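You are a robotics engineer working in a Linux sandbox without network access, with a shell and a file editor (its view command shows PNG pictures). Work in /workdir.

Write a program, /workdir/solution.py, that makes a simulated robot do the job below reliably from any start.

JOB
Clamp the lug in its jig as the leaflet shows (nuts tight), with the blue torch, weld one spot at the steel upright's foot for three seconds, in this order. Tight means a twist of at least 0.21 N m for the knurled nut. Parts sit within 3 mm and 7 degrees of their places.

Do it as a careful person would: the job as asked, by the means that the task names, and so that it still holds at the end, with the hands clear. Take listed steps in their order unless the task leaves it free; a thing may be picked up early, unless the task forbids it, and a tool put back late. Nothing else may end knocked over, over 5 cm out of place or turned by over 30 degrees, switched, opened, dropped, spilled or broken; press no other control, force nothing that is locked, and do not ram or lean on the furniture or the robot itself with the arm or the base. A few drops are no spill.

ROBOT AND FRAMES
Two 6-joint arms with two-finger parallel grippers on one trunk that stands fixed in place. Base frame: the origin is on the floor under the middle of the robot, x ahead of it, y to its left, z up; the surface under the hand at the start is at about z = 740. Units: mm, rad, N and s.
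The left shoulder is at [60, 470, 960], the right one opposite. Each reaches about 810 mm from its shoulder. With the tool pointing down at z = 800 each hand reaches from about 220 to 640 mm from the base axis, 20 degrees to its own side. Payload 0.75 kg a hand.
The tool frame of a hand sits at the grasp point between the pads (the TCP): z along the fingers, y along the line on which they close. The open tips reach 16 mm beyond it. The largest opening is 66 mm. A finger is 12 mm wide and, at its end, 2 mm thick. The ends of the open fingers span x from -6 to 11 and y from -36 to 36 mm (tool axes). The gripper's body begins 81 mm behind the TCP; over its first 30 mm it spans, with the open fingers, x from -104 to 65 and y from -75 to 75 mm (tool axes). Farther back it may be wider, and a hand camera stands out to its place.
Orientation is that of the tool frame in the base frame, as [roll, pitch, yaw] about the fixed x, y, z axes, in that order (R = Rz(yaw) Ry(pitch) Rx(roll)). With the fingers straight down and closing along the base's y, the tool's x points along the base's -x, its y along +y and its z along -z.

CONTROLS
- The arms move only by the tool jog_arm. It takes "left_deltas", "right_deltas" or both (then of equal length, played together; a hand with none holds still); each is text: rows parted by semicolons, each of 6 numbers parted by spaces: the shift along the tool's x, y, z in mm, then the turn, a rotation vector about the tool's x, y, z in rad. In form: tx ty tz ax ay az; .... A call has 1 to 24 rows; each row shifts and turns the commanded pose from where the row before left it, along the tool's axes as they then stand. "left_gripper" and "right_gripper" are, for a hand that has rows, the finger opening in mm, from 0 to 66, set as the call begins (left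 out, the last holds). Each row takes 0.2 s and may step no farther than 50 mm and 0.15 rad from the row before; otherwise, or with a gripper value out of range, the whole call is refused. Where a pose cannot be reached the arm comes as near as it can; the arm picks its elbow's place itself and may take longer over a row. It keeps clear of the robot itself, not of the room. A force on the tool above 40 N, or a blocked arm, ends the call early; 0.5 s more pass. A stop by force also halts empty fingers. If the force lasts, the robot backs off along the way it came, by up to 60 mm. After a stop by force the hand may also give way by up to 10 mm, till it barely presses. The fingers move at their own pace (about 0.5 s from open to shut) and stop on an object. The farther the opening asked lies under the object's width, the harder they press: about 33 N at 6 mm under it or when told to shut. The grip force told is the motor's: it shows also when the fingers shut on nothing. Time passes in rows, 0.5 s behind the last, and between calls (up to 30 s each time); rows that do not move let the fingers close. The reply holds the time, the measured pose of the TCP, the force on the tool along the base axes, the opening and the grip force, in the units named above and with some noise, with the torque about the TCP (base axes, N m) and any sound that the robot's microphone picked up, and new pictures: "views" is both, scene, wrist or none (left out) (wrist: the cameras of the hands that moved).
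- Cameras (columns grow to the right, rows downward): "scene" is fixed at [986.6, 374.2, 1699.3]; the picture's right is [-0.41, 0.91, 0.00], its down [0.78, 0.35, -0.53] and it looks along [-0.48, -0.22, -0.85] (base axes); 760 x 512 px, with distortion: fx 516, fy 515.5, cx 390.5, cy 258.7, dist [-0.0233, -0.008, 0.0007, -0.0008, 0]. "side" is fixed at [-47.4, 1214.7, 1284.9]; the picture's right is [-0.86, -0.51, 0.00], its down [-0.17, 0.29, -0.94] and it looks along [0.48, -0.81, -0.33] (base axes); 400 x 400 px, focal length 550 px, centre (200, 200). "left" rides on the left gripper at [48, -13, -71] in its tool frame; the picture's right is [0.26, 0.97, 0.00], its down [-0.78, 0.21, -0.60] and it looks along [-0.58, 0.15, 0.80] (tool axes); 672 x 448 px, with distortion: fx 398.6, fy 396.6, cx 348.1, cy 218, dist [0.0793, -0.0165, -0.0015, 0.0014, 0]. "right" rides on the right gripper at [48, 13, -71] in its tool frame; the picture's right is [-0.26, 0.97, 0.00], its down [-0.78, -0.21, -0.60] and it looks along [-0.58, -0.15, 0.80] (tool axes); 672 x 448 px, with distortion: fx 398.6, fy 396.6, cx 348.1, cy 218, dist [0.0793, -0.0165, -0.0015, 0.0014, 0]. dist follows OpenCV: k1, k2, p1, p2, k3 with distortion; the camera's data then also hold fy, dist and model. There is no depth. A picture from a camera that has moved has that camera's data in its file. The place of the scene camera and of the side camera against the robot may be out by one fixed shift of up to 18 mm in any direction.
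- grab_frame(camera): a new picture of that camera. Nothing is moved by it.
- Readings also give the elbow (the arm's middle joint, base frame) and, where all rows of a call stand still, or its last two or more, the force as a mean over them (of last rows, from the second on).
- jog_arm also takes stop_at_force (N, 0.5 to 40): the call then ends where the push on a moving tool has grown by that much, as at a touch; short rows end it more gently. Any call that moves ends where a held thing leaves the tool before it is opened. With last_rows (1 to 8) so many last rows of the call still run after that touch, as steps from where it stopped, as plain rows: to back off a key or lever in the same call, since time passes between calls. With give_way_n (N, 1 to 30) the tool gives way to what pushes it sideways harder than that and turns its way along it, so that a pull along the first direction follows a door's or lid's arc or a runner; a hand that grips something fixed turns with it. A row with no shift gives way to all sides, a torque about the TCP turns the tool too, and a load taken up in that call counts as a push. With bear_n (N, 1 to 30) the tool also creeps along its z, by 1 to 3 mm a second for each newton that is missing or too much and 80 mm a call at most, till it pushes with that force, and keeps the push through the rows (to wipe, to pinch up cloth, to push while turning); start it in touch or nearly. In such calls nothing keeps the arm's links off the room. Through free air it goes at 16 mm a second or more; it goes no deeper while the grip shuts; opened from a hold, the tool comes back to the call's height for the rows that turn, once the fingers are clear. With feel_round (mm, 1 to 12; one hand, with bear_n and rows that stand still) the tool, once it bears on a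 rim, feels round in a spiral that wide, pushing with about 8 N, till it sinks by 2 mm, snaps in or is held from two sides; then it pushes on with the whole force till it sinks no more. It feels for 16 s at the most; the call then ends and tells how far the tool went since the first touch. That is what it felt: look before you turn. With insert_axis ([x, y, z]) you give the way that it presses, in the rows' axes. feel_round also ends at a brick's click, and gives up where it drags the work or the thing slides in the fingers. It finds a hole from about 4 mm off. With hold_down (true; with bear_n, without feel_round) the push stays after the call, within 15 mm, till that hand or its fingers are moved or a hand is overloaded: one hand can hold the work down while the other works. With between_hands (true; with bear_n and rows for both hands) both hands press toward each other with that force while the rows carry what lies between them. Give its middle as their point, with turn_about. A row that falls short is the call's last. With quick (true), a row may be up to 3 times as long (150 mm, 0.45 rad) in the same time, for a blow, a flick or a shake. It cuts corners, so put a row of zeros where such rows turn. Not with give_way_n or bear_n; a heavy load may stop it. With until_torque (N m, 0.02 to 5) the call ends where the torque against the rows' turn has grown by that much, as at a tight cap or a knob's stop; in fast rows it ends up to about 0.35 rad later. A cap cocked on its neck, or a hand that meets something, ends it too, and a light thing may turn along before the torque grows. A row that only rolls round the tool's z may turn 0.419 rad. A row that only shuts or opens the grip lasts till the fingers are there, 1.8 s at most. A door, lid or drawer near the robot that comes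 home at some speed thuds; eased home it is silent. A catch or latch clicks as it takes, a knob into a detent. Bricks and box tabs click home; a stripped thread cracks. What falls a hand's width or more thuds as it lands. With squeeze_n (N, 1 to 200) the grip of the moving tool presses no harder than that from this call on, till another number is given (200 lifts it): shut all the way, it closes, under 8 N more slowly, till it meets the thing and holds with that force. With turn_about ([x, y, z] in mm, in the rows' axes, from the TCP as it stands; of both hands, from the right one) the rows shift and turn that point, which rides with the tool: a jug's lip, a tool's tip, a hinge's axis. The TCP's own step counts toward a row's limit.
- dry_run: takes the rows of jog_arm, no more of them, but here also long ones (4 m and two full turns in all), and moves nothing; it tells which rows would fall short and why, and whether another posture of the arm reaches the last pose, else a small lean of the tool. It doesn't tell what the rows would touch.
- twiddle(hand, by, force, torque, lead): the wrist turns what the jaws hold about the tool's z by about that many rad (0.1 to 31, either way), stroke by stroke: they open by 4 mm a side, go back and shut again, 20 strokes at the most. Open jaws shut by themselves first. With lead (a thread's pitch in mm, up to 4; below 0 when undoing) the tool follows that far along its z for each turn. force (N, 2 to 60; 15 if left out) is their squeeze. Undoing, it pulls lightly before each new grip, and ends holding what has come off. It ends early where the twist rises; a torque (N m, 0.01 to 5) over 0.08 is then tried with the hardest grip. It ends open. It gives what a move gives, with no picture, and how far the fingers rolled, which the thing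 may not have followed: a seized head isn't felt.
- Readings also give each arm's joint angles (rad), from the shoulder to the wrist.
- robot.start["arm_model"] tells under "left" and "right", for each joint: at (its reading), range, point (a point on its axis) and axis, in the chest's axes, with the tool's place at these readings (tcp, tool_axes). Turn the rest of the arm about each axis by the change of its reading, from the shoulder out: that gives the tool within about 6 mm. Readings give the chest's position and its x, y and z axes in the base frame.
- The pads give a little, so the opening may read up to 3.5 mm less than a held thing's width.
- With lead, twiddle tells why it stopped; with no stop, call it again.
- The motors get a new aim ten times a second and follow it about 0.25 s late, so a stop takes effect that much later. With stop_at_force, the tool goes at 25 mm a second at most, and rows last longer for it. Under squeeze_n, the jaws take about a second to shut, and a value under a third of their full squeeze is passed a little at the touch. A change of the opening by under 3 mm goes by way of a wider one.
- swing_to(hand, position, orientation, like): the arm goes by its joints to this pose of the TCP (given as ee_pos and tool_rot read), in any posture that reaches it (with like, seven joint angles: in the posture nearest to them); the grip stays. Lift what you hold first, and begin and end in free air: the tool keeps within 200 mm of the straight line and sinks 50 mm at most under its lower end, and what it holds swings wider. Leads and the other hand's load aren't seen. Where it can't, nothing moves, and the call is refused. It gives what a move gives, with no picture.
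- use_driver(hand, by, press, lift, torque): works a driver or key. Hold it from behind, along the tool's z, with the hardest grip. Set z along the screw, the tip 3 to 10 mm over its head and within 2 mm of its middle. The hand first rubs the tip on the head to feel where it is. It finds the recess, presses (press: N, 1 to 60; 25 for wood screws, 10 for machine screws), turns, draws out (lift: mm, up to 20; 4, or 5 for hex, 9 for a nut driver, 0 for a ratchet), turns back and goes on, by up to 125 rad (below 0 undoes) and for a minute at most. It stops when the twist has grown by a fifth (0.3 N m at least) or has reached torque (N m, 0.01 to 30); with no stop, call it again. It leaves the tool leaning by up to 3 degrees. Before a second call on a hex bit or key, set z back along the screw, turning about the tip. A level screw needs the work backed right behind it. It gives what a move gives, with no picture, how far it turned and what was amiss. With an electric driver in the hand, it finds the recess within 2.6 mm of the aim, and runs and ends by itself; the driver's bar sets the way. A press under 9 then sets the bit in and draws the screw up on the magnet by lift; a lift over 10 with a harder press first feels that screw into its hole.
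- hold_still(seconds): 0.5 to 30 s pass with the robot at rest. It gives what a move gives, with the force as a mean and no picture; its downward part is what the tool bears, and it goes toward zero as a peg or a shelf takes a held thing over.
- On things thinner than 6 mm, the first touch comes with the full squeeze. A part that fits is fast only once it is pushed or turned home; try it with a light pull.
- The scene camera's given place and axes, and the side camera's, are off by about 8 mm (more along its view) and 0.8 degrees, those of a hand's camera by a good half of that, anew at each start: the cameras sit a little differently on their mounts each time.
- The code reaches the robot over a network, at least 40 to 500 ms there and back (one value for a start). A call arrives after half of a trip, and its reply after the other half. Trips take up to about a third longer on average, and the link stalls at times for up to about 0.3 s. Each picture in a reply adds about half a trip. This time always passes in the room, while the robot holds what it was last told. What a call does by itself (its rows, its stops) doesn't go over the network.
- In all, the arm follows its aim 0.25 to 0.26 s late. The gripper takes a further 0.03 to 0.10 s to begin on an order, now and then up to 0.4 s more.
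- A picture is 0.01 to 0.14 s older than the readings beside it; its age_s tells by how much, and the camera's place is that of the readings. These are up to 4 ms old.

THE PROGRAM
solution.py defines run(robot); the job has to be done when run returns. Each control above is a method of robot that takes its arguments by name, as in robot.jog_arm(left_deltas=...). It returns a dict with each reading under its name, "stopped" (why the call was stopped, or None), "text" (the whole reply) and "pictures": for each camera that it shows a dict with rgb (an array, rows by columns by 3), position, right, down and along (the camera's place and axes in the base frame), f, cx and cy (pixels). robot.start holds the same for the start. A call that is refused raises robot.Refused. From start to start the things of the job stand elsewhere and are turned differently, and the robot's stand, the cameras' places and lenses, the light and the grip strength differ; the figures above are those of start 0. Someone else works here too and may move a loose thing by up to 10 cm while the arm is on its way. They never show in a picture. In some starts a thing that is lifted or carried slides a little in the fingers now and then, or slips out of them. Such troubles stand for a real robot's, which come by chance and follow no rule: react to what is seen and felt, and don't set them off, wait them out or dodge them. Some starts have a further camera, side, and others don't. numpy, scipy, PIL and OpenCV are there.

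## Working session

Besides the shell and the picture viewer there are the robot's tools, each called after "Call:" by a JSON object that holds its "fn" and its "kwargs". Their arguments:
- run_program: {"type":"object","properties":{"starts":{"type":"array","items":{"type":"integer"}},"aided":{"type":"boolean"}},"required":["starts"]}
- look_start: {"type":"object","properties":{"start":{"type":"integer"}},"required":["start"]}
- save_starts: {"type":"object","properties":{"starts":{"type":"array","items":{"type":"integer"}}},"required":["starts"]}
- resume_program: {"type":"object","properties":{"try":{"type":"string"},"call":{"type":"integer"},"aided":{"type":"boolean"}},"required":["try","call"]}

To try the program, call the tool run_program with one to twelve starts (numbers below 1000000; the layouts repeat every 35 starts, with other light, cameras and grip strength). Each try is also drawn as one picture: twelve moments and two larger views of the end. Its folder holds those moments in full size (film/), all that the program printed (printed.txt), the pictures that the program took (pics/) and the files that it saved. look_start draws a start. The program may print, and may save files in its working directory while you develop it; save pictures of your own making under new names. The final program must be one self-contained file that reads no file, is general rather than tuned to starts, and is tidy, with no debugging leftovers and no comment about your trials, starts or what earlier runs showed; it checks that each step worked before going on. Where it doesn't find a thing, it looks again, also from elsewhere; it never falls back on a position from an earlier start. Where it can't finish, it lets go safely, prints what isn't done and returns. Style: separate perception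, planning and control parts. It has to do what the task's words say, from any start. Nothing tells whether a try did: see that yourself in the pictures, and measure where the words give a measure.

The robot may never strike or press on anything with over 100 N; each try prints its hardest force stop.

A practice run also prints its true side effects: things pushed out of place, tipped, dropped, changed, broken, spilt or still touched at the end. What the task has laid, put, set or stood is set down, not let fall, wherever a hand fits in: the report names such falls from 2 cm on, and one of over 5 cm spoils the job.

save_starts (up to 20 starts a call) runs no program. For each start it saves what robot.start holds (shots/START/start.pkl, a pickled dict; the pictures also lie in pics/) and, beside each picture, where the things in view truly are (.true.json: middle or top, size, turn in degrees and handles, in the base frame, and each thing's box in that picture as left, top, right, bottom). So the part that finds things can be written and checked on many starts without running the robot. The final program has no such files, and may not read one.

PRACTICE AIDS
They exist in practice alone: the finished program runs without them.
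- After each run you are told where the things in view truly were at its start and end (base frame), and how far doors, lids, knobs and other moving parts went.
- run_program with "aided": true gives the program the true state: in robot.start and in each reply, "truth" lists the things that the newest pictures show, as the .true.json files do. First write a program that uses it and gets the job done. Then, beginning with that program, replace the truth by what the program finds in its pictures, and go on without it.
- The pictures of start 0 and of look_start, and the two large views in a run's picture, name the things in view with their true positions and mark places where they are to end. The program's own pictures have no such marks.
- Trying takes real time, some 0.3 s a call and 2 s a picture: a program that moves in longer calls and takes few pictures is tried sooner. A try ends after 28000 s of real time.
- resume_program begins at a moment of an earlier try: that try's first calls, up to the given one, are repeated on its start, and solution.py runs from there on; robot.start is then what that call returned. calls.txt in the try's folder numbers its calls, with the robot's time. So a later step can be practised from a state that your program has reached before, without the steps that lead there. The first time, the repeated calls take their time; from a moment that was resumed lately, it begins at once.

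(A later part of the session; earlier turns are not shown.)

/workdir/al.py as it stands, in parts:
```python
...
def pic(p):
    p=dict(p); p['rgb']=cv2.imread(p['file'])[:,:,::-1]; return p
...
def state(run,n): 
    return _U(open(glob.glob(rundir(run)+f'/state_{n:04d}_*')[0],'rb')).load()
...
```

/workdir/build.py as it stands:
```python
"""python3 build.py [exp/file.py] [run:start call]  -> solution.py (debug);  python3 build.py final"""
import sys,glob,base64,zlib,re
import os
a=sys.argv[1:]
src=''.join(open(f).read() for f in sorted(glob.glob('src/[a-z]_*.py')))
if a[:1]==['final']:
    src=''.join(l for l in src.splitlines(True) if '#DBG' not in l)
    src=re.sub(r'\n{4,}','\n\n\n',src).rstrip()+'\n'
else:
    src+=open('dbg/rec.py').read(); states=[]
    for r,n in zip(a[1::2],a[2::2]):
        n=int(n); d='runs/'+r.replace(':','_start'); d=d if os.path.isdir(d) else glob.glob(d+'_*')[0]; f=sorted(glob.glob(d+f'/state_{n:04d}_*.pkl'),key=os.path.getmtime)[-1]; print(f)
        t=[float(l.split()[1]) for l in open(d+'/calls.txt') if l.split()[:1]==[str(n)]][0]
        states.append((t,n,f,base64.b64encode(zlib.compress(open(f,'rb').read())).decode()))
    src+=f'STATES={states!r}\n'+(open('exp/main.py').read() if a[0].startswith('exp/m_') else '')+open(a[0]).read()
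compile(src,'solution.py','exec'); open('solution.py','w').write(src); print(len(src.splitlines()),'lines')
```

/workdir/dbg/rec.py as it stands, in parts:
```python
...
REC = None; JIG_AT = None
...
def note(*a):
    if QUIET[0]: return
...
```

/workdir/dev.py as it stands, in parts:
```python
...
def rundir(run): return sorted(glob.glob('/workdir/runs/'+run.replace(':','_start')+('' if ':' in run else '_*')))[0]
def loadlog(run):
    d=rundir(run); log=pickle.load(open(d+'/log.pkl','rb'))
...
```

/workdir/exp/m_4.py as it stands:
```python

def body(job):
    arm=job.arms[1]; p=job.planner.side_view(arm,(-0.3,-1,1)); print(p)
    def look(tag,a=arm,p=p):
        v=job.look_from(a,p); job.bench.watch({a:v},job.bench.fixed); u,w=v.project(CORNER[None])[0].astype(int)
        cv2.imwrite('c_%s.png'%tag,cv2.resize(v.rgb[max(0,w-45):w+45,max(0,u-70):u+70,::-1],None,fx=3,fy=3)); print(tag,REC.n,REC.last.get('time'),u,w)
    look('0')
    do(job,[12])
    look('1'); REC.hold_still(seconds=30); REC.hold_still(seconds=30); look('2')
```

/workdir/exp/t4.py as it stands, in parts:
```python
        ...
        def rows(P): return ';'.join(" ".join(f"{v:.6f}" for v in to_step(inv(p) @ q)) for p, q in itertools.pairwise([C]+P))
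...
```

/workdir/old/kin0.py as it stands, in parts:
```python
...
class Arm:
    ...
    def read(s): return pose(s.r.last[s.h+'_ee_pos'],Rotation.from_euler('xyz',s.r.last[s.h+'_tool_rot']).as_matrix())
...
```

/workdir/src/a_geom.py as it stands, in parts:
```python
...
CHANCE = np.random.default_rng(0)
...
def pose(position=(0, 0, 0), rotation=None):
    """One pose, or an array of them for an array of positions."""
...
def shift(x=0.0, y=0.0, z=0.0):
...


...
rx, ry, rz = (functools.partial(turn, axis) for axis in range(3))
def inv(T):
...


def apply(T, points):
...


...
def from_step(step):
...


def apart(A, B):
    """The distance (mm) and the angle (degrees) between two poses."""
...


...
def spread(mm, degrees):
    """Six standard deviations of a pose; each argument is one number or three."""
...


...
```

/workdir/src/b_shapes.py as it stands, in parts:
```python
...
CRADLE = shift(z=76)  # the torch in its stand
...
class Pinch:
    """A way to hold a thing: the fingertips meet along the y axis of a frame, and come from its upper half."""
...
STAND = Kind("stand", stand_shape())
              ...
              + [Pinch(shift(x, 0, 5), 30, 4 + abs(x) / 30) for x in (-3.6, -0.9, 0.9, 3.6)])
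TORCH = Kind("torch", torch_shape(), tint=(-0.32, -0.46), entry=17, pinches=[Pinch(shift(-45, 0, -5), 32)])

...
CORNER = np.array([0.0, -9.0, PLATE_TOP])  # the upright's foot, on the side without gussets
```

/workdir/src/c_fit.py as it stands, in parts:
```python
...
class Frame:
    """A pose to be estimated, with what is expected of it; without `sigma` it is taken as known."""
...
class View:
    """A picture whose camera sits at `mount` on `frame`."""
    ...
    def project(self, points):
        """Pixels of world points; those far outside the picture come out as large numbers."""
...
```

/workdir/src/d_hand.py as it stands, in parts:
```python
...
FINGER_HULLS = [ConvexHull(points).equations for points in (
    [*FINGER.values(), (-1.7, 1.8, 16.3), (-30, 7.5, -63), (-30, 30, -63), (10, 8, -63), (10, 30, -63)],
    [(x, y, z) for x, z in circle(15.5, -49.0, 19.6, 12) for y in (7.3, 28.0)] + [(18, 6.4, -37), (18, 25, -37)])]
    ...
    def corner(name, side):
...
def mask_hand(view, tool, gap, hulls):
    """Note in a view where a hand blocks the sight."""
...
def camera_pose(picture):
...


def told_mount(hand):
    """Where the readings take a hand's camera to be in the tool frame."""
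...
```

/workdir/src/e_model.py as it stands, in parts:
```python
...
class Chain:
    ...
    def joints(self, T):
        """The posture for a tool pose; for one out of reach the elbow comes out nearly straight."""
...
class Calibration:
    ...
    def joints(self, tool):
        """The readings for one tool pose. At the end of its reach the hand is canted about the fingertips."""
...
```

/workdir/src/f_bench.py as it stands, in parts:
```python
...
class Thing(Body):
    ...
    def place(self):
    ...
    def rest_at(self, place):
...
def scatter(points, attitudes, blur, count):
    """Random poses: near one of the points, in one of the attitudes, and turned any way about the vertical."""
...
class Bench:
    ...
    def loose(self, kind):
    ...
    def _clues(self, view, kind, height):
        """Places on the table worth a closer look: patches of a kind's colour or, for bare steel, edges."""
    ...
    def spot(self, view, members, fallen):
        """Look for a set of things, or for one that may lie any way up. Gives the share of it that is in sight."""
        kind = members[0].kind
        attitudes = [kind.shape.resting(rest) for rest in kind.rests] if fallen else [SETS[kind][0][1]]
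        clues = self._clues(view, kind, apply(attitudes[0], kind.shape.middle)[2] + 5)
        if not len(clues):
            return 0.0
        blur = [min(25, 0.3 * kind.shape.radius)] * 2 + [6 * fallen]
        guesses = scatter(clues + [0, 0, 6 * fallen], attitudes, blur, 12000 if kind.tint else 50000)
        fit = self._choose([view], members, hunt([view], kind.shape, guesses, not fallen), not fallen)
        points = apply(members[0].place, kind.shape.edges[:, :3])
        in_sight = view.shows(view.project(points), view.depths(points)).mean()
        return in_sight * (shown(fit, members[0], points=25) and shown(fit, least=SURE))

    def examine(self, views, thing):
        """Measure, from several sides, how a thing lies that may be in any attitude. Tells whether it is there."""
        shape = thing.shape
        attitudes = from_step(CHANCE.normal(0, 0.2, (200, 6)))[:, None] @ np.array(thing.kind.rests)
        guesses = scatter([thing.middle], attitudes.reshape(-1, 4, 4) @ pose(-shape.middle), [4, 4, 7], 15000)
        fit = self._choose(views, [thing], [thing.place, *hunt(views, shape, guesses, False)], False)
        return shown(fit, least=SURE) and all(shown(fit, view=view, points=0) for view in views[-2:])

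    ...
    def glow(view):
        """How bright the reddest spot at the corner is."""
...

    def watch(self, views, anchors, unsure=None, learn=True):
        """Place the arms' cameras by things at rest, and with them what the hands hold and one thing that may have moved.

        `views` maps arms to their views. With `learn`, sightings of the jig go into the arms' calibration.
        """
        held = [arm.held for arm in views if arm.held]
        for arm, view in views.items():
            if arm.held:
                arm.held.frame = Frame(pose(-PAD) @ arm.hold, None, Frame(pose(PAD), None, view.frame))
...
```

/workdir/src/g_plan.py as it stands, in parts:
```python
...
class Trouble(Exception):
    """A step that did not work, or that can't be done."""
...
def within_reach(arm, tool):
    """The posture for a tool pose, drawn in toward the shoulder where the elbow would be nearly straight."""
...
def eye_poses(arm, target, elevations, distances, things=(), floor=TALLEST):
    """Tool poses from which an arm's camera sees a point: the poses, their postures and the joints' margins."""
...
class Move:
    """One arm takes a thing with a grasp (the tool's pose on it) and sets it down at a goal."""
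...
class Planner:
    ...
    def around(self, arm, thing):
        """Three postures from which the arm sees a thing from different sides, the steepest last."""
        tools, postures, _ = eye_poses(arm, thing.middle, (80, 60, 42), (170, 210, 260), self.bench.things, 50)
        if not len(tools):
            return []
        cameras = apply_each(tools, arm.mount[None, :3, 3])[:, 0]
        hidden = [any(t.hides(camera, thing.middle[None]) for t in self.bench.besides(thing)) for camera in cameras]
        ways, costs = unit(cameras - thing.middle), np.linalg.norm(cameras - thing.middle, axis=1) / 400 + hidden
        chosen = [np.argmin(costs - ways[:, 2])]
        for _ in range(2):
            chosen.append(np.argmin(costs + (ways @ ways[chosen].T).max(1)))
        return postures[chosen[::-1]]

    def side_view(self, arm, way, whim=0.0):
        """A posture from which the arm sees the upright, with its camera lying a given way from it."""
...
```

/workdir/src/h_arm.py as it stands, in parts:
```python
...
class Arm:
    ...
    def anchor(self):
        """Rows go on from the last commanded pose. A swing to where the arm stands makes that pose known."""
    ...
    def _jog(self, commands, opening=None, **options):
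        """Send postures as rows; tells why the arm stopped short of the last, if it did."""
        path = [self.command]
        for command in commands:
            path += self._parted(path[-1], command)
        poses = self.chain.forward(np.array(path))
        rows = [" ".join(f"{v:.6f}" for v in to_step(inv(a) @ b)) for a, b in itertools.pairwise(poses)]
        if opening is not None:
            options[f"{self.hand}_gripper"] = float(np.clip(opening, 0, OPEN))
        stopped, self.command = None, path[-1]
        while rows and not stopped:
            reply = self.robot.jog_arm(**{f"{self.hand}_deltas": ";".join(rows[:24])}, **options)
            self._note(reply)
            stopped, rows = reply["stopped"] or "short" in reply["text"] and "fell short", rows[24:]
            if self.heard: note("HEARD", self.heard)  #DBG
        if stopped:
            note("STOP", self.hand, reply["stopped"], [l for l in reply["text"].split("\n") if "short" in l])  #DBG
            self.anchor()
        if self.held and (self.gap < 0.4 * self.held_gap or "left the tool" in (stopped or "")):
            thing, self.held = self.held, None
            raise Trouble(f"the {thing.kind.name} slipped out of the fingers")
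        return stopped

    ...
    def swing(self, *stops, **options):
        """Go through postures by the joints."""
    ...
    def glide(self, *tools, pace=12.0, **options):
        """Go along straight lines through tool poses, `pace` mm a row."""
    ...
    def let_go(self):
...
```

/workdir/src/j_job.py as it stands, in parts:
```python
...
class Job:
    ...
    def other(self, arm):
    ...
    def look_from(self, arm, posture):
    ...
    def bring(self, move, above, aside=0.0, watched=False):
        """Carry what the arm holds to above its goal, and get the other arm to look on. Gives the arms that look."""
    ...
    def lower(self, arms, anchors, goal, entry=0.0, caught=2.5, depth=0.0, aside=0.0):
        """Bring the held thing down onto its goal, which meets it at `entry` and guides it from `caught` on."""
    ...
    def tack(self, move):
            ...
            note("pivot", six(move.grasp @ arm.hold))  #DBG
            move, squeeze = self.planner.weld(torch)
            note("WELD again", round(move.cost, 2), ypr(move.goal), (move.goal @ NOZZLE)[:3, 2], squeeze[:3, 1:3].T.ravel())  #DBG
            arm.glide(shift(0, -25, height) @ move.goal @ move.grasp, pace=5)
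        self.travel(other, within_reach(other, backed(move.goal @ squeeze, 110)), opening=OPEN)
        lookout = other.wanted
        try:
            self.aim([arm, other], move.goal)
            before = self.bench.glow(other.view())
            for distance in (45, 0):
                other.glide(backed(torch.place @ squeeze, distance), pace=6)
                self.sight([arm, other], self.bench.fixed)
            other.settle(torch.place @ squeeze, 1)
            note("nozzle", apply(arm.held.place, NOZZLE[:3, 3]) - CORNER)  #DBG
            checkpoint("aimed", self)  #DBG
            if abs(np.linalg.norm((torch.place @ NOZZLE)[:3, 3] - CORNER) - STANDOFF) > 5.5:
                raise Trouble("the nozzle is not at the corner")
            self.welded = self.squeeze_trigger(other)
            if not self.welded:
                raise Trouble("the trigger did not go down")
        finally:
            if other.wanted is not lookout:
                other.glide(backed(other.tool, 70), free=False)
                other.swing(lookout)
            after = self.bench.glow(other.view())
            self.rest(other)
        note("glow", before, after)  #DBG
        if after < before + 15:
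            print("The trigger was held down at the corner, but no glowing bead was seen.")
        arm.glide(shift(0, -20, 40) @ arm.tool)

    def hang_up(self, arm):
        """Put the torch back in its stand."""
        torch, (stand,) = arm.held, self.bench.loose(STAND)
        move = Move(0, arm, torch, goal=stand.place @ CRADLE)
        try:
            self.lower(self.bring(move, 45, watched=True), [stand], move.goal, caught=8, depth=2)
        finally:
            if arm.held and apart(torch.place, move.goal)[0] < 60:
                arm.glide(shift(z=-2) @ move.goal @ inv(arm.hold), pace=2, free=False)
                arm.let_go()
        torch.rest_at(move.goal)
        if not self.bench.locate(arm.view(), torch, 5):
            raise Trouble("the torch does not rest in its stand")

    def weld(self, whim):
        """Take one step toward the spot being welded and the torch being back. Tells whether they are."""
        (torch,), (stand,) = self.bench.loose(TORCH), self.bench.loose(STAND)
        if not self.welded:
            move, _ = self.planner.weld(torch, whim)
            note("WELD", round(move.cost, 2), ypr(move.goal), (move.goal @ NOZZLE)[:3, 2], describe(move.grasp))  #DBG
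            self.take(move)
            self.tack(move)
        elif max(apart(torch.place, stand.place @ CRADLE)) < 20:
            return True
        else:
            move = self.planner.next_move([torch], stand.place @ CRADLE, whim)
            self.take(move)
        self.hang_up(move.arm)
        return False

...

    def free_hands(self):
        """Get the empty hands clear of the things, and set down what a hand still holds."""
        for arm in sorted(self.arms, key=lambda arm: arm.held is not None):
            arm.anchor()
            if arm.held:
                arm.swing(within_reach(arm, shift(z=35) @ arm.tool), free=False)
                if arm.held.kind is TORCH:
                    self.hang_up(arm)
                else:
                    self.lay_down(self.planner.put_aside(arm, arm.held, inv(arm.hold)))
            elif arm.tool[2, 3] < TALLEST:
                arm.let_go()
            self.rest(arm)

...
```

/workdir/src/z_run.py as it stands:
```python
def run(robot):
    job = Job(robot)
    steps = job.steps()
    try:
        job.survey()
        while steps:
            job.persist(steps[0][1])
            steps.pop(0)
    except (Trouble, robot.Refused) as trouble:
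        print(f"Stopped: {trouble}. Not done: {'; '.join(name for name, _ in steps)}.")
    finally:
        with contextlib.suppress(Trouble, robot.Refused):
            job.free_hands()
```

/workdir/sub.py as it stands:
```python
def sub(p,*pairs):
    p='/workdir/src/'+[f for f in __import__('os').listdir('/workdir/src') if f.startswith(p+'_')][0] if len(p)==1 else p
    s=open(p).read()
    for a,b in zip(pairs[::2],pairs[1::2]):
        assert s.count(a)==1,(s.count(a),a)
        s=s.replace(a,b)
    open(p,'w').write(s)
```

View /workdir/tmp/a.png

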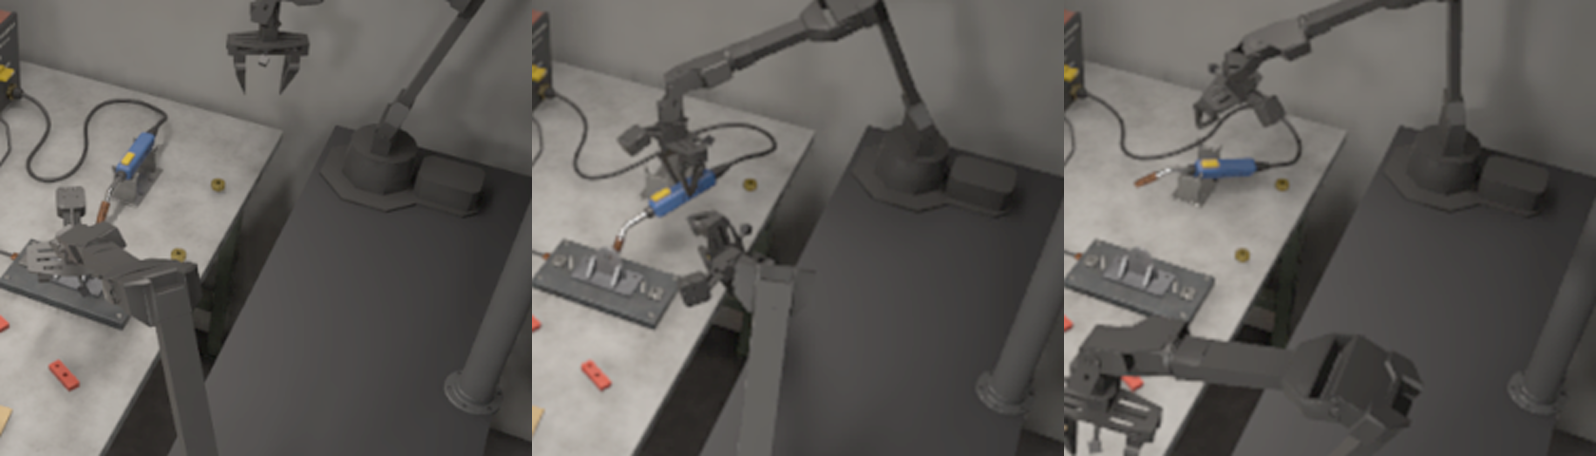

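```bash
cd /workdir; cat > tmp/x.py <<'E'
from sub import sub
sub('j','''        """Put the torch back in its stand."""
        torch, (stand,) = arm.held, self.bench.loose(STAND)
        move = Move(0, arm, torch, goal=stand.place @ CRADLE)
        try:
            self.lower(self.bring(move, 45, watched=True), [stand], move.goal, caught=8, depth=2)
        finally:
            if arm.held and apart(torch.place, move.goal)[0] < 60:
                arm.glide(shift(z=-2) @ move.goal @ inv(arm.hold), pace=2, free=False)
                arm.let_go()
        torch.rest_at(move.goal)
''','''        """Put the torch back in its stand. It goes there high up, which lifts its hose clear of the forks."""
        torch, (stand,) = arm.held, self.bench.loose(STAND)
        move = Move(0, arm, torch, goal=stand.place @ CRADLE)
        arm.swing(within_reach(arm, shift(z=290 - torch.place[2, 3]) @ arm.tool),
                  within_reach(arm, shift(20, -20, 190) @ move.goal @ inv(arm.hold)))
        self.lower(self.bring(move, 45, watched=True), [stand], move.goal, caught=6, depth=2)
        if apart(torch.place, move.goal)[1] > 5:
            raise Trouble("the torch does not go down into its stand")
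        arm.glide(shift(z=-2) @ move.goal @ inv(arm.hold), pace=2, free=False)
        arm.let_go()
        torch.rest_at(move.goal)
''','''    def free_hands(self):
''','''    def free_hands(self, anywhere=False):
''','''                if arm.held.kind is TORCH:
''','''                if arm.held.kind is TORCH and not anywhere:
''')
sub('z','''        with contextlib.suppress(Trouble, robot.Refused):
            job.free_hands()''','''        for anywhere in (False, True):
            with contextlib.suppress(Trouble, robot.Refused):
                job.free_hands(anywhere)
                break''')
sub('b','''tint=(-0.32, -0.46), entry=17, pinches=[Pinch(shift(-45, 0, -5), 32)])''','''tint=(-0.32, -0.46), entry=17, rests=(ry(-9), rx(90), rx(-90)),
             pinches=[Pinch(shift(-45, 0, -5), 32)])''')
sub('g','''        tools, postures, _ = eye_poses(arm, thing.middle, (80, 60, 42), (170, 210, 260), self.bench.things, 50)
''','''        distances = max(170, 1.8 * thing.shape.radius) + np.array([0, 40, 90])
        tools, postures, _ = eye_poses(arm, thing.middle, (80, 60, 42), distances, self.bench.things, 50)
''')
E
python3 - < tmp/x.py; grep -n "radius\|self.size\|def resting" -A0 src/a_geom.py src/c_fit.py; cat src/c_fit.py
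```

```text
src/a_geom.py:177:        self.size = np.linalg.norm(self.corners, axis=1).max()
--
src/a_geom.py:179:        self.radius = np.linalg.norm(self.corners - self.middle, axis=1).max()
--
src/a_geom.py:181:    def resting(self, attitude):
--
src/c_fit.py:260:    camera = pose(shape.middle + SIGHTS[sight] * 6 * shape.radius, facing)
--
src/c_fit.py:286:    reach = 2.5 + 0.05 * shape.radius
--
src/c_fit.py:291:        cells = np.round(np.c_[middles / shape.radius, 1.3 * guesses[:, :3, :3].reshape(-1, 9)]).astype(int)
--
src/c_fit.py:293:        steps = CHANCE.normal(0, 0.5 * reach, (len(kept), 6)) / np.repeat([1, shape.radius], 3)

# ======================================================================================
# Perception: fitting the shapes' edges to pictures
# ======================================================================================

class Frame:
    """A pose to be estimated, with what is expected of it; without `sigma` it is taken as known."""

    def __init__(self, local, sigma=None, parent=None):
        self.local, self.expected, self.sigma, self.parent = local.copy(), local.copy(), sigma, parent
        self.covariance = np.zeros((6, 6))

    @property
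    def world(self):
        return self.parent.world @ self.local if self.parent else self.local

    def free_chain(self):
        return [self] * (self.sigma is not None) + (self.parent.free_chain() if self.parent else [])


class Body:
    """A shape at a frame. With weight 0 it only hides what lies behind it."""

    def __init__(self, shape, frame, weight=1.0):
        self.shape, self.frame, self.weight = shape, frame, weight

    def hides(self, eye, points):
        back, hidden = inv(self.frame.world), np.zeros(len(points), bool)
        for prism in self.shape.prisms if len(points) else ():
            hidden |= prism.hides(apply(back, eye), apply(back, points))
        return hidden


class View:
    """A picture whose camera sits at `mount` on `frame`."""

    ANGLES = 12
    FAR = 1e4

    def __init__(self, picture, frame, mount=np.eye(4)):
        self.rgb = np.ascontiguousarray(picture["rgb"], dtype=np.uint8)
        self.frame, self.mount = frame, mount
        self.focal = np.array([picture["f"], picture.get("fy", picture["f"])], float)
        self.centre = np.array([picture["cx"], picture["cy"]], float) - 0.5
        self.dist = np.array(picture.get("dist", np.zeros(5)), float)
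        self.sight = np.zeros(self.rgb.shape[:2], np.float32)
        self.sight[3:-3, 3:-3] = self.FAR
        self.tones = cv2.GaussianBlur(np.sqrt(self.rgb.astype(np.float32) + 25.0) * 22.0, (0, 0), 0.7)
        self._edge_maps = {}

    @property
    def camera(self):
        return self.frame.world @ self.mount

    def project(self, points):
        """Pixels of world points; those far outside the picture come out as large numbers."""
        local = apply(inv(self.camera), points)
        x, y = (local[:, :2] / np.maximum(local[:, 2:], 1.0)).T
        k1, k2, p1, p2, k3 = self.dist
        r2 = np.minimum(x * x + y * y, 1.5)
        radial = 1 + r2 * (k1 + r2 * (k2 + r2 * k3))
        near = r2 < 1.5
        u = x * radial + near * (2 * p1 * x * y + p2 * (r2 + 2 * x * x))
        v = y * radial + near * (2 * p2 * x * y + p1 * (r2 + 2 * y * y))
        return np.c_[u, v] * self.focal + self.centre

    def rays(self, pixels):
        K = np.array([[self.focal[0], 0, self.centre[0]], [0, self.focal[1], self.centre[1]], [0, 0, 1]])
        flat = cv2.undistortPoints(np.asarray(pixels, float).reshape(-1, 1, 2), K, self.dist)[:, 0]
        return np.c_[flat, np.ones(len(flat))] @ self.camera[:3, :3].T

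    def at_height(self, pixels, z):
        rays, eye = self.rays(pixels), self.camera[:3, 3]
        return eye + rays * ((z - eye[2]) / np.minimum(rays[:, 2:], -1e-3))

    def depths(self, points):
        return (points - self.camera[:3, 3]) @ self.camera[:3, 2]

    def shows(self, pixels, depths=FAR - 1):
        """Whether the sight through these pixels is free as far as these depths."""
        rows, columns = self.sight.shape
        cells = np.round(pixels).clip(0, [columns - 1, rows - 1]).astype(int)
        return (self.sight[cells[..., 1], cells[..., 0]] > depths) & (depths > 10)

    def flow(self, points, frame):
        """How the pixels of world points move with each of a frame's six steps: n x 2 x 6."""
        camera, world = self.camera, frame.world
        local = apply(inv(camera), points)
        lens = np.zeros((len(points), 2, 3))
        lens[:, 0, 0] = lens[:, 1, 1] = 1
        lens[:, :, 2] = -local[:, :2] / local[:, 2:]
        lens *= self.focal[:, None] / local[:, 2, None, None]
        axes = world[:3, :3].T
        motion = np.concatenate([np.broadcast_to(axes, (len(points), 3, 3)),
                                 np.cross(axes, (points - world[:3, 3])[:, None])], 1)
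        return lens @ (motion @ camera[:3, :3]).transpose(0, 2, 1)

    def tinted(self, tint):
        """Which pixels have a tint, with the picture's commonest one taken as grey."""
        logs = np.log(cv2.GaussianBlur(self.rgb.astype(np.float32), (0, 0), 1.2) + 8)
        tints = logs[..., :2] - logs[..., 1:]
        plain = np.abs(tints - 0.05).max(-1) < 0.15
        tints -= np.median(tints[plain], 0) if plain.any() else 0
        along, across = tints @ unit(tint), tints @ unit([-tint[1], tint[0]])
        return (along > 0.55 * np.linalg.norm(tint)) & (np.abs(across) < 0.03 + 0.17 * along)

    def edge_maps(self, slack):
        """For each direction, how clear an edge lies within about `slack` pixels: from 0 to 1."""
        if slack not in self._edge_maps:
            smooth = cv2.GaussianBlur(self.tones, (0, 0), 0.9)
            gx, gy = (cv2.Sobel(smooth, cv2.CV_32F, k, 1 - k, scale=0.125) for k in (1, 0))
            xx, xy, yy = (gx * gx).mean(2), (gx * gy).mean(2), (gy * gy).mean(2)
            strength = (xx + yy) / (xx + yy + 9.0)
            direction = 0.5 * np.arctan2(2 * xy, xx - yy)
            disc = cv2.getStructuringElement(cv2.MORPH_ELLIPSE, (slack // 2 * 2 + 1,) * 2)
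            maps = np.array([cv2.GaussianBlur(cv2.dilate(strength * np.cos(direction - np.float32(a)) ** 12, disc),
                                              (0, 0), 0.5 * slack)
                             for a in np.arange(self.ANGLES) * np.pi / self.ANGLES])
            self._edge_maps[slack] = maps - 0.5 * maps.mean(0)
        return self._edge_maps[slack]


class Trace:
    """Points along the edges of a body that a view should show."""

    def __init__(self, view, body, bodies, spacing=4.0):
        self.view, self.body = view, body
        world, edges = body.frame.world, body.shape.edges
        eye = apply(inv(world), view.camera[:3, 3])
        sight = unit(eye - 0.5 * (edges[:, 0:3] + edges[:, 3:6]))
        one, two = (sight * edges[:, 6:9]).sum(1) > 0, (sight * edges[:, 9:12]).sum(1) > 0
        index = np.flatnonzero(np.where(edges[:, 12] > 0, one != two, one | two))
        start, way = edges[index, 0:3], edges[index, 3:6] - edges[index, 0:3]
        distance = np.linalg.norm(start + 0.5 * way - eye, axis=1)
        counts = np.ceil(np.linalg.norm(way, axis=1) * view.focal[0] / distance / spacing).clip(1, 200).astype(int)
        which = np.repeat(np.arange(len(index)), counts)
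        share = (np.arange(len(which)) - (np.cumsum(counts) - counts)[which] + 0.5) / counts[which]
        local = start[which] + way[which] * share[:, None]
        points = apply(world, local)
        pixels = view.project(points)
        tangents = (view.project(apply(world, local + 0.1 * (way / counts[:, None])[which])) - pixels) * 10
        lengths = np.linalg.norm(tangents, axis=1)
        depths = view.depths(points)
        keep = view.shows(pixels, depths) & (lengths > 0.2)
        for other in bodies:
            keep[keep] = ~other.hides(view.camera[:3, 3], points[keep])
        self.edge, self.share = index[which][keep], share[keep]  #DBG
        self.local, self.ways = local[keep], way[which][keep]
        self.pixels, self.tangents = pixels[keep], unit(tangents[keep])
        self.normals, self.depths = self.tangents[:, ::-1] * [1, -1], depths[keep]
        self.weights = (np.minimum(lengths / spacing, 1.5) * edges[index, 13][which])[keep] * body.weight

    def flows(self):
        """For each free frame that matters here, how the points' pixels move with it."""
        points = apply(self.body.frame.world, self.local)
        carried, carrying = self.body.frame.free_chain(), self.view.frame.free_chain()
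        return {frame: sign * self.view.flow(points, frame)
                for sign, chain, other in ((1, carried, carrying), (-1, carrying, carried))
                for frame in chain if frame not in other}

    def find_edges(self, reach):
        """Look across the expected edge for those in the picture, up to `reach` pixels to each side."""
        across = np.arange(-reach - 2, reach + 3.0)
        self.offsets = self.strengths = np.zeros((0, len(across) - 4))
        if not len(self.pixels):
            return
        lines = self.pixels[:, None] + across[:, None] * self.normals[:, None]
        profile = sum(cv2.remap(self.view.tones, (lines + k * self.tangents[:, None]).astype(np.float32), None,
                                cv2.INTER_CUBIC, borderMode=cv2.BORDER_REPLICATE) for k in (-1.6, 0, 1.6)) / 3
        slope = np.sqrt(((profile[:, 2:] - profile[:, :-2]) ** 2).mean(2)) / 2
        left, middle, right = slope[:, :-2], slope[:, 1:-1], slope[:, 2:]
        peak = (middle >= left) & (middle > right)
        peak &= self.view.shows(lines[:, 2:-2], self.depths[:, None])
        fine = 0.5 * (right - left) / np.maximum(2 * middle - left - right, 1e-6)
        self.offsets = across[2:-2] + fine.clip(-0.5, 0.5)
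        self.strengths = peak * middle ** 3 / (middle ** 3 + 12.0) * (middle / (middle.max(1)[:, None] + 1e-6)) ** 0.3

    def match(self, scale):
        """Each point's distance to its likeliest edge (pixels), and how well that fits: from 0 to 1."""
        now = self.view.project(apply(self.body.frame.world, self.local))
        misses = self.offsets - ((now - self.pixels) * self.normals).sum(1)[:, None]
        fits = self.strengths / (1 + (misses / (2 * scale)) ** 2) ** 2
        best = (np.arange(len(fits)), fits.argmax(1))
        return misses[best], fits[best]


class Fit:
    """Moves the free frames of views and bodies until the bodies' edges lie on those in the pictures."""

    def __init__(self, views, bodies, reaches=(8, 4, 3)):
        frames = list(dict.fromkeys(f for thing in [*views, *bodies] for f in thing.frame.free_chain()))
        self.views, self.bodies = views, bodies
        for reach in reaches:
            self.traces = [Trace(v, b, bodies) for v in views for b in bodies if b.weight > 0]
            for trace in self.traces:
                trace.find_edges(reach)
            if frames:
                slopes = [self._slopes(trace, frames) for trace in self.traces]
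                for scale in np.geomspace(0.35 * reach, max(0.15 * reach, 0.6), 5):
                    self._step(frames, slopes, scale)

    @staticmethod
    def _slopes(trace, frames):
        flows = trace.flows()
        return np.hstack([np.einsum("ni,nij->nj", trace.normals, flows[f]) if f in flows
                          else np.zeros((len(trace.local), 6)) for f in frames])

    def _step(self, frames, slopes, scale):
        firmness = np.concatenate([f.sigma ** -2.0 for f in frames])
        A = np.diag(firmness)
        b = firmness * np.concatenate([to_step(inv(f.local) @ f.expected) for f in frames])
        for trace, J in zip(self.traces, slopes):
            misses, fits = trace.match(scale)
            weights = trace.weights * fits / (2.5 * scale) ** 2
            A += J.T @ (J * weights[:, None])
            b += J.T @ (weights * misses)
        covariance = np.linalg.inv(A)
        for k, (frame, step) in enumerate(zip(frames, (covariance @ b).reshape(-1, 6))):
            frame.local = frame.local @ from_step(step)
            frame.covariance = covariance[6 * k:6 * k + 6, 6 * k:6 * k + 6]

    def support(self, body=None, view=None):
        """The share of the expected edges that the pictures show, and how many points tell so."""
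        found = total = 0.0
        for trace in self.traces:
            if body in (None, trace.body) and view in (None, trace.view):
                found += trace.weights @ trace.match(1.0)[1]
                total += trace.weights.sum()
        return found / max(total, 1e-6), total


def search(views, bodies, frame, steps, slack, only=None):
    """Give a frame the one of many small steps (n x 6) that puts most edges near those in the pictures."""
    scores, total = np.zeros(len(steps)), 1e-6
    for view, body in itertools.product(views, only or bodies):
        trace = Trace(view, body, bodies, spacing=7.0)
        flow = trace.flows().get(frame)
        if flow is None or body.weight == 0 or not len(flow):
            continue
        maps = np.where(view.sight > np.median(trace.depths), view.edge_maps(slack), np.float32(0.1))
        layer = np.round(np.arctan2(*trace.normals.T[::-1]) / np.pi * view.ANGLES).astype(int) % view.ANGLES
        for k in range(0, len(steps), 1000):
            moved = np.round(trace.pixels[:, :, None] + flow @ steps[k:k + 1000].T).astype(int)
            u, v = moved[:, 0].clip(0, maps.shape[2] - 1), moved[:, 1].clip(0, maps.shape[1] - 1)
            scores[k:k + 1000] += trace.weights @ maps[layer[:, None], v, u]
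        total += trace.weights.sum()
    off = (steps - to_step(inv(frame.local) @ frame.expected)) / frame.sigma
    scores = scores / total - 0.002 * (off ** 2).sum(1)
    frame.local = frame.local @ from_step(steps[scores.argmax()])
    return scores.max()


SIGHTS = np.array([apply(rz(137.508 * k), (np.sqrt(1 - z * z), 0, z)) for k, z in enumerate(np.linspace(-1, 1, 160))])


@functools.cache
def outline(shape, sight):
    """What a shape shows toward one of the SIGHTS: the starts and the ends of 48 bits of edge, and the edges' length."""
    facing = Rotation.align_vectors([-SIGHTS[sight]], [[0, 0, 1]])[0].as_matrix()
    camera = pose(shape.middle + SIGHTS[sight] * 6 * shape.radius, facing)
    body = Body(shape, Frame(np.eye(4)))
    trace = Trace(View(dict(rgb=np.zeros((140, 140, 3)), f=360, cx=70, cy=70), Frame(camera)), body, [body])
    chosen = np.searchsorted(np.cumsum(trace.weights), (np.arange(48) + 0.5) * trace.weights.sum() / 48)
    return np.vstack([trace.local[chosen], (trace.local + unit(trace.ways))[chosen]]), trace.weights.sum()


def rate(view, shape, places, slack):
    """For each of many poses, how well a shape's edges lie within `slack` mm of those in the picture."""
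    middles = apply_each(places, shape.middle[None])[:, 0]
    eyes = np.einsum("nji,nj->ni", places[:, :3, :3], view.camera[:3, 3] - middles)
    sights, which = np.unique((eyes @ SIGHTS.T).argmax(1), return_inverse=True)
    points, lengths = map(np.array, zip(*[outline(shape, sight) for sight in sights]))
    pixels = view.project(apply_each(places, points[which]).reshape(-1, 3))
    start, end = pixels.reshape(len(places), 2, -1, 2).transpose(1, 3, 0, 2)
    layer = np.round((np.arctan2(*(end - start)[::-1]) / np.pi + 0.5) * view.ANGLES).astype(int) % view.ANGLES
    u, v = (np.round(p).clip(0, size - 1).astype(int) for p, size in zip(start, view.sight.shape[::-1]))
    maps = view.edge_maps(2 * int(np.clip(slack * view.focal[0] / np.median(view.depths(middles)) / 2, 1, 8)))
    return ((maps[layer, v, u] - 0.15) * (view.sight[v, u] == View.FAR)).mean(1) * lengths[which] ** 0.3


def hunt(views, shape, guesses, level=True):
    """Sift many guessed poses of a shape and jiggle the good ones. Gives the best few that differ."""
    def score(places, slack):
        return sum(np.concatenate([rate(view, shape, part, slack) for part in np.array_split(places, 1 + len(places) // 5000)])
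                   for view in views)
    reach = 2.5 + 0.05 * shape.radius
    scores = score(guesses, 2 * reach)
    for count in (200, 80, 40, 25, 16):
        guesses = guesses[np.argsort(-scores)[:4000]]
        middles = apply_each(guesses, shape.middle[None])[:, 0]
        cells = np.round(np.c_[middles / shape.radius, 1.3 * guesses[:, :3, :3].reshape(-1, 9)]).astype(int)
        kept = np.repeat(np.sort(np.unique(cells, axis=0, return_index=True)[1])[:count], 30)
        steps = CHANCE.normal(0, 0.5 * reach, (len(kept), 6)) / np.repeat([1, shape.radius], 3)
        steps[:, 2:5] *= not level
        steps[::30] = 0
        guesses = pose(middles[kept]) @ from_step(steps) @ pose(-middles[kept]) @ guesses[kept]
        scores = score(guesses, 1.5 * reach).reshape(-1, 30)
        guesses, scores = guesses[30 * np.arange(len(scores)) + scores.argmax(1)], scores.max(1)
        reach *= 0.7
    return guesses[np.argsort(-scores)[:10]]


def step_grid(spans, pitches, axes=np.eye(3)):
    """All steps within six spans (mm, then degrees), given along `axes`."""
    ranges = [np.arange(-(span // pitch), span // pitch + 1) * pitch for span, pitch in zip(spans, pitches)]
    grid = np.array(np.meshgrid(*ranges)).reshape(6, -1).T
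    return np.c_[grid[:, :3] @ axes.T, np.radians(grid[:, 3:]) @ axes.T]
```

```bash
cd /workdir; cat > tmp/x.py <<'E'
from sub import sub
sub('f','''        clues = self._clues(view, kind, apply(attitudes[0], kind.shape.middle)[2] + 5)
        if not len(clues):
            return 0.0
        blur = [min(25, 0.3 * kind.shape.radius)] * 2 + [6 * fallen]
        guesses = scatter(clues + [0, 0, 6 * fallen], attitudes, blur, 12000 if kind.tint else 50000)
''','''        if fallen and kind is TORCH:  # it may also lie across its stand
            attitudes += list(shift(z=75) @ from_step(CHANCE.normal(0, spread(12, [25, 8, 0]), (20, 6))))
            attitudes = [shift(45) @ attitude for attitude in attitudes]
        clues = self._clues(view, kind, apply(attitudes[0], kind.shape.middle)[2] + 5)
        if not len(clues):
            return 0.0
        blur = [min(25, 0.3 * kind.shape.radius)] * 2 + [6 * fallen]
        guesses = scatter(clues + [0, 0, 6 * fallen], attitudes, blur, 12000 if kind.tint else 50000)
''','''        guesses = scatter([thing.middle], attitudes.reshape(-1, 4, 4) @ pose(-shape.middle), [4, 4, 7], 15000)
''','''        blur = 15 if thing.kind is TORCH else [4, 4, 7]
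        guesses = scatter([thing.middle], attitudes.reshape(-1, 4, 4) @ pose(-shape.middle), blur, 15000)
''')
sub('h','''            reply = self.robot.jog_arm(**{f"{self.hand}_deltas": ";".join(rows[:24])}, **options)
''','''            try:
                reply = self.robot.jog_arm(**{f"{self.hand}_deltas": ";".join(rows[:24])}, **options)
            except self.robot.Refused as refusal:
                self.anchor()
                raise Trouble(f"a move was refused ({refusal})") from refusal
''')
E
python3 - < tmp/x.py; sed -n 1,75p src/a_geom.py | grep -A4 "def spread\|def from_step\|def apart"; cat dbg/rec.py; python3 build.py exp/m_4.py 021:3 367
```

```text
def from_step(step):
    step = np.asarray(step, float)
    return pose(step[..., :3], Rotation.from_rotvec(step[..., 3:]).as_matrix())


import sys, pickle, time, base64, zlib, traceback
np.set_printoptions(precision=2, suppress=True, linewidth=170)
class Rec:
    def __init__(s, robot, n0=0):
        s.r = robot; s.log = []; s.start = robot.start; s.Refused = robot.Refused; s.n = n0; s.wait = 0; s.pics = 0; s.t0 = time.time(); s.add('start', {}, robot.start)
        global REC; REC = s
    def add(s, n, k, r):
        r = dict(r); r['pictures'] = {c: {a: b for a, b in p.items() if a != 'rgb'} for c, p in r.get('pictures', {}).items()}
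        s.pics += len(r['pictures'])
        s.log.append(dict(name=n, args=k, reply=r, n=s.n))
    def __getattr__(s, n):
        def f(**k):
            t = time.time(); r = getattr(s.r, n)(**k); s.wait += time.time() - t; s.n += 1; s.add(n, k, r); s.last = r
            return r
        return f
    def save(s):
        pickle.dump(s.log, open('log.pkl', 'wb'))
        print(f'calls {s.n} pics {s.pics} wait {s.wait:.0f} total {time.time()-s.t0:.0f}')
class _P(pickle.Pickler):
    def persistent_id(s, o):
        if isinstance(o, Rec): return 'REC'
        if isinstance(o, (Shape, Kind, type)):
            for k, v in globals().items():
                if v is o and (isinstance(o, (Shape, Kind)) or o.__module__ == Shape.__module__): return k
class _U(pickle.Unpickler):
    def persistent_load(s, k): return globals().get(k)
def checkpoint(name, state):
    _P(open(f'state_{REC.n:04d}_{name}.pkl', 'wb')).dump(state); print(f'== checkpoint {name} call {REC.n} t={time.time()-REC.t0:.0f}')
def restore(blob):
    import io
    job = _U(io.BytesIO(zlib.decompress(base64.b64decode(blob)))).load()
    for t in job.bench.things + [a.held for a in job.arms if a.held] + [job.at_work] * bool(job.at_work): t.kind = globals()[t.kind.name.upper()]; t.shape = t.kind.shape
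    return job
def six(T):
    s = to_step(T); return np.r_[s[:3], np.degrees(s[3:])]
def deg(s): return np.r_[s[:3], np.degrees(s[3:])]
def show(fit, label):
    if not REC: return
    for i, view in enumerate(fit.views):
        im = (255 * (view.rgb[:, :, ::-1] / 255.) ** 0.75).astype(np.uint8).copy()
        for t in fit.traces:
            if t.view is not view or not len(t.local): continue
            for p, f in zip(view.project(apply(t.body.frame.world, t.local)), t.match(1.0)[1]):
                x, y = int(round(p[0])), int(round(p[1]))
                if 0 <= x < im.shape[1] and 0 <= y < im.shape[0]: im[y, x] = (0, 255, 0) if f > 0.5 else (255, 0, 255)
        cv2.imwrite(f'v{REC.n:04d}{"abc"[i]}_{label}.png', im)
def truth(name):
    for e in REC.log[::-1]:
        out = [(t['centre'], t.get('yaw'), t.get('tilt')) for t in e['reply'].get('truth', []) if name in t['name']]
        if out: return out
REC = None; JIG_AT = None
QUIET = [0]
def note(*a):
    if QUIET[0]: return
    print(REC.n if REC else '', *[str(x).replace('  ', ' ').replace('  ', ' ') if isinstance(x, np.ndarray) else x for x in a])
def describe(T):
    return 'head %.0f lean %.0f camz %.1f' % (bearing(T[:3, 2]) if T[2, 2] > -.999 else bearing(-T[:3, 0]), np.degrees(np.arccos(np.clip(-T[2, 2], -1, 1))), T[2, 0])
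def versus(thing):
    if not REC: return ''
    tr = [t for e in REC.log[-2:] for t in e['reply'].get('truth', []) if t['name'].endswith(thing.kind.name)]
    if not tr or JIG_AT is None: return ''
    t = min(tr, key=lambda t: np.linalg.norm(np.array(t['centre']) - JIG_AT - thing.place[:3, 3]))
    return 'TRUE %s %s %s' % (np.array(t['centre']) - JIG_AT, t.get('yaw'), t.get('tilt'))
def ypr(T): return Rotation.from_matrix(T[:3, :3]).as_euler('ZYX', degrees=True).round()
runs/021_start3/state_0367_step11.pkl
2295 lines
```

Call:
{"fn": "resume_program", "kwargs": {"try": "021_start3", "call": 367, "aided": true}}

```text
start 3: the program ran to its end; ended at 822 s after 94 calls; force stops 0; side effects: none; picture: runs/032_start3/film.png
truly, at the start (base frame, mm): slotted plate middle [493.0, 375.0, 764.0], turned -82.0 degrees; steel upright middle [579.0, 447.0, 785.0], turned 8.0 degrees; gusset middle [588.0, 388.0, 771.0], turned -82.0 degrees; strap clamp middle [416.0, 175.0, 746.0], turned -29.0 degrees; gusset middle [596.0, 328.0, 771.0], turned -82.0 degrees; strap clamp middle [586.0, 111.0, 746.0], turned -24.0 degrees; knurled nut middle [351.0, -180.0, 749.0], turned 107.0 degrees; knurled nut middle [356.0, -412.0, 749.0], turned 103.0 degrees; blue torch middle [515.0, -311.0, 796.0], turned -90.0 degrees; blue torch trigger middle [515.0, -310.0, 835.0], slid to -0.0 (shut 0.0, open 5.0); slotted board middle [542.0, 382.0, 750.0], turned -82.0 degrees
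truly, at the end (base frame, mm): slotted plate middle [495.0, -30.0, 764.0], turned 0.0 degrees; steel upright middle [495.0, -36.0, 796.0], turned 0.0 degrees; gusset middle [470.0, -17.0, 782.0], turned 0.0 degrees; strap clamp middle [416.0, 175.0, 746.0], turned -29.0 degrees; gusset middle [520.0, -17.0, 782.0], turned 0.0 degrees; strap clamp middle [586.0, 111.0, 746.0], turned -24.0 degrees; knurled nut middle [351.0, -180.0, 749.0], turned 107.0 degrees; knurled nut middle [356.0, -412.0, 749.0], turned 103.0 degrees; blue torch middle [516.0, -312.0, 796.0], turned -90.0 degrees; blue torch trigger middle [516.0, -311.0, 835.0], slid to -0.0 (shut 0.0, open 5.0); slotted board middle [541.0, 382.0, 750.0], turned -82.0 degrees; leaflet middle [779.0, 183.0, 873.0], turned -88.0 degrees; blue torch hose middle [665.0, -464.0, 756.0]
truly, parts that move: blue torch trigger slides from 0 (shut) to 5 (open) mm: -0 at the start, -0 to 5 on the way, -0 at the end; tack welder switch turns from 0 (shut) to 90 (open) degrees: 90 at the start, 90 to 90 on the way, 90 at the end
9.73] moved [ 0.32 0.31 -0.28 0.23 -0.16 -0.23] 0.84 220 0.84 220 TRUE [  21. -282.   56.] -90.0 0
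== checkpoint step12 call 453 t=172
457 watch right moved [ 0.09 -0.01 -0.09 0.01 0.02 0.02] ['0.77 322', '0.79 723'] F [1. 0.1 1.7]
1 457 None 363 60
461 watch right moved [ 0.25 -0.21 0.19 0.01 -0. 0. ] ['0.78 311', '0.78 718'] F [1. 1.6 2.7]
2 461 None 382 62
calls 461 pics 33 wait 196 total 212
```

```bash
cd /workdir; python3 tile.py 032:3 3 1.2 c_0 c_1 c_2; W=150 ./pr 032:3 405 430 | grep -v watch
```

```text
406 torch [-57.8 -123.52 120.63 6.49 20.83 53.02] slip [0.08 -0.01 -0.01 0.01 -0.02 0.] TRUE [-66. -125. 101.] -125.0 22
406 nozzle [-2.26 -10.23 10.77] turned 0.6
409 torch [-55.77 -121.21 119.98 6.77 20.78 53.04] slip [0.01 0.03 -0. -0.11 -0.01 0.] TRUE [-64. -123. 101.] -125.0 22
409 nozzle [-0.32 -7.56 10.52] turned 0.7
413 torch [-55.72 -121.14 119.71 7.21 20.76 53.03] slip [0.05 0.06 -0.05 -0.24 -0. 0.03] TRUE [-63. -123. 101.] -125.0 22
416 torch [-55.33 -120.87 119.52 7.51 20.83 53.] slip [0.09 0.05 -0.06 -0.12 -0.01 0.01] TRUE [-63. -122. 101.] -125.0 22
420 nozzle [-0.12 -6.53 10.79]
== checkpoint aimed call 420 t=113
423 HEARD click
423 trigger 1.6999999999999318 34.2 click
424 held 3.3999999999999773
430 glow 29.0 27.0
The trigger was held down at the corner, but no glowing bead was seen.
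```

View /workdir/tmp/a.png

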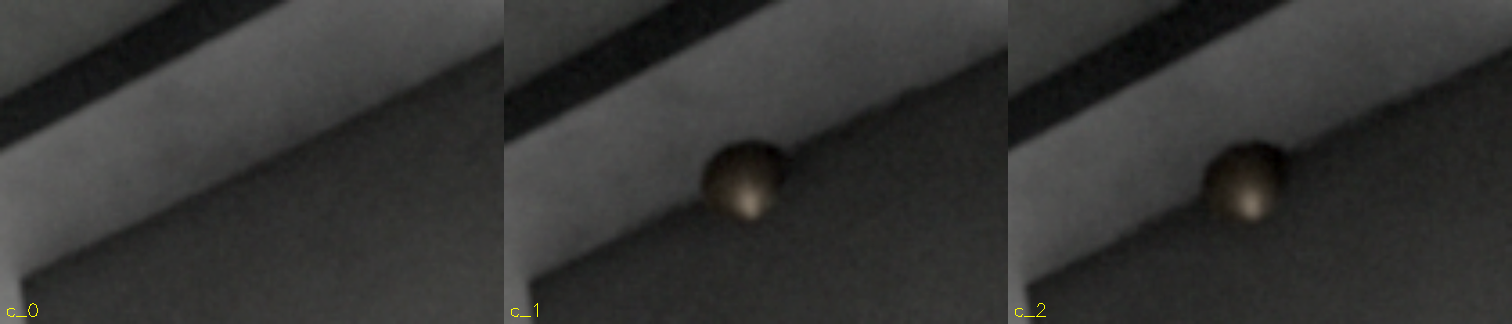

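```bash
cd /workdir; cat > tmp/x.py <<'E'
from sub import sub
s=open('src/f_bench.py').read()
a=s.index('    @staticmethod\n    def glow'); b=s.index('    def watch')
s=s[:a]+'''    @staticmethod
    def bead(view):
        """Whether a bead breaks the even line of the corner."""
        along, across = np.meshgrid(np.arange(-26.0, 27), np.arange(-6.0, 7))
        points = CORNER + np.stack([along, across.clip(None, 0), across.clip(0)], -1)
        pixels = view.project(points.reshape(-1, 3)).reshape(*along.shape, 2)
        strip = cv2.remap(view.tones, pixels.astype(np.float32), None, cv2.INTER_LINEAR)
        marks = abs(strip - np.median(strip, 1, keepdims=True)).mean((0, 2))
        note("BEAD", np.convolve(marks, np.ones(6) / 6, "valid").max(), np.median(marks), marks.argmax() - 26)  #DBG
        if REC: u, v = view.project(CORNER[None])[0].astype(int); cv2.imwrite(f"bead_{REC.n}.png", view.rgb[max(0, v - 45):v + 45, max(0, u - 70):u + 70, ::-1])  #DBG
        return np.convolve(marks, np.ones(6) / 6, "valid").max() > 2 * np.median(marks) + 2

'''+s[b:]
open('src/f_bench.py','w').write(s)
sub('j','''            before = self.bench.glow(other.view())
''','','''            after = self.bench.glow(other.view())
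''','','''        note("glow", before, after)  #DBG
        if after < before + 15:
            print("The trigger was held down at the corner, but no glowing bead was seen.")
''','',
'''        elif max(apart(torch.place, stand.place @ CRADLE)) < 20:
            return True
''','''        elif max(apart(torch.place, stand.place @ CRADLE)) < 20:
            return self.check_bead(whim)
''','''    def weld(self, whim):
''','''    def check_bead(self, whim):
        """Look for the bead, from a second side if need be. Without one, the spot counts as not welded."""
        arm = self.arms[1]
        for way in ((-0.3, -1, 1), (0.3, -1, 1.4)):
            view = self.look_from(arm, self.planner.side_view(arm, way, whim))
            self.bench.watch({arm: view}, self.bench.fixed)
            if self.bench.bead(view):
                return True
        self.welded = False
        raise Trouble("no bead shows at the corner")

    def weld(self, whim):
''')
from al import *
job=state('032:3',453); arm=job.arms[1]
log=loadlog('032:3')
for e in log:
    if e['n'] in (371,457,461):
        p=dict(e['reply']['pictures']['right']); p['rgb']=cv2.imread(glob.glob(rundir('032:3')+'/pics/*%d_right.png'%e['n'])[0])[:,:,::-1]
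        arm.q=arm.chain.joints(camera_pose(p)@inv(told_mount('right'))); v=View(p,Frame(arm.tool),arm.mount); mask_hand(v,arm.tool,66,FINGER_HULLS)
        job.bench.watch({arm:v},job.bench.fixed); print(job.bench.bead(v))
E
python3 - < tmp/x.py
```

```text
Traceback (most recent call last):
  File "<stdin>", line 47, in <module>
IndexError: list index out of range
```

```bash
cd /workdir; ls runs/032*/pics | grep png | tr '\n' ' '; cat > tmp/x.py <<'E'
from al import *
job=state('032:3',453); arm=job.arms[1]
log=loadlog('032:3')
for e in log:
    if e['n'] in (371,457,461):
        p=pic(e['reply']['pictures']['right'])
        arm.q=arm.chain.joints(camera_pose(p)@inv(told_mount('right'))); v=View(p,Frame(arm.tool),arm.mount); mask_hand(v,arm.tool,66,FINGER_HULLS)
        job.bench.watch({arm:v},job.bench.fixed); print(job.bench.bead(v))
E
python3 - < tmp/x.py; grep -n "def loadlog" -A14 dev.py
```

```text
413_left.png 417_right.png 419_right.png 421_right.png 437_right.png 439_right.png 443_right.png 444_left.png 446_right.png 447_left.png 450_right.png 451_left.png 453_right.png 454_left.png 456_right.png 457_left.png 458_left.png 460_right.png 461_left.png 463_right.png 464_left.png 476_left.png 487_right.png 488_left.png 490_right.png 491_left.png 493_right.png 494_left.png 496_right.png 497_left.png 502_right.png 507_right.png 512_right.png  watch right moved [ 0.05 0.31 0.24 -0.17 0.05 -0.05] ['0.76 331', '0.79 749'] F [ 1.2 -0.3 -2.5]
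 BEAD 6.221988677978515 2.8974836 20
False
 watch right moved [ 0.07 -0.07 -0.15 0.05 0.01 0.03] ['0.77 322', '0.78 723'] F [ 1.2 -0.3 -2.5]
 BEAD 32.090882619222 3.547827 2
True
 watch right moved [ 0.24 -0.27 0.13 0.04 -0.01 0.01] ['0.78 311', '0.78 718'] F [ 1.2 -0.3 -2.5]
 BEAD 30.017199198404946 4.0090833 2
True
23:def loadlog(run):
24-    d=rundir(run); log=pickle.load(open(d+'/log.pkl','rb'))
25-    files={c:sorted(glob.glob(f'{d}/pics/*_{c}.png'),key=lambda f:int(f.split('/')[-1].split('_')[0])) for c in('left','right','scene','side')}
26-    for e in log:
27-        for c,p in e['reply']['pictures'].items():
28-            p['file']=files[c].pop(0)
29-    return log
30-def load(run,n):
31-    f=sorted(glob.glob(f'{rundir(run)}/pics/{n}*.png'))[0]
32-    c=Cam(json.load(open(f[:-4]+'.json'))); c.rgb=cv2.imread(f)[:,:,::-1].copy(); return c
```

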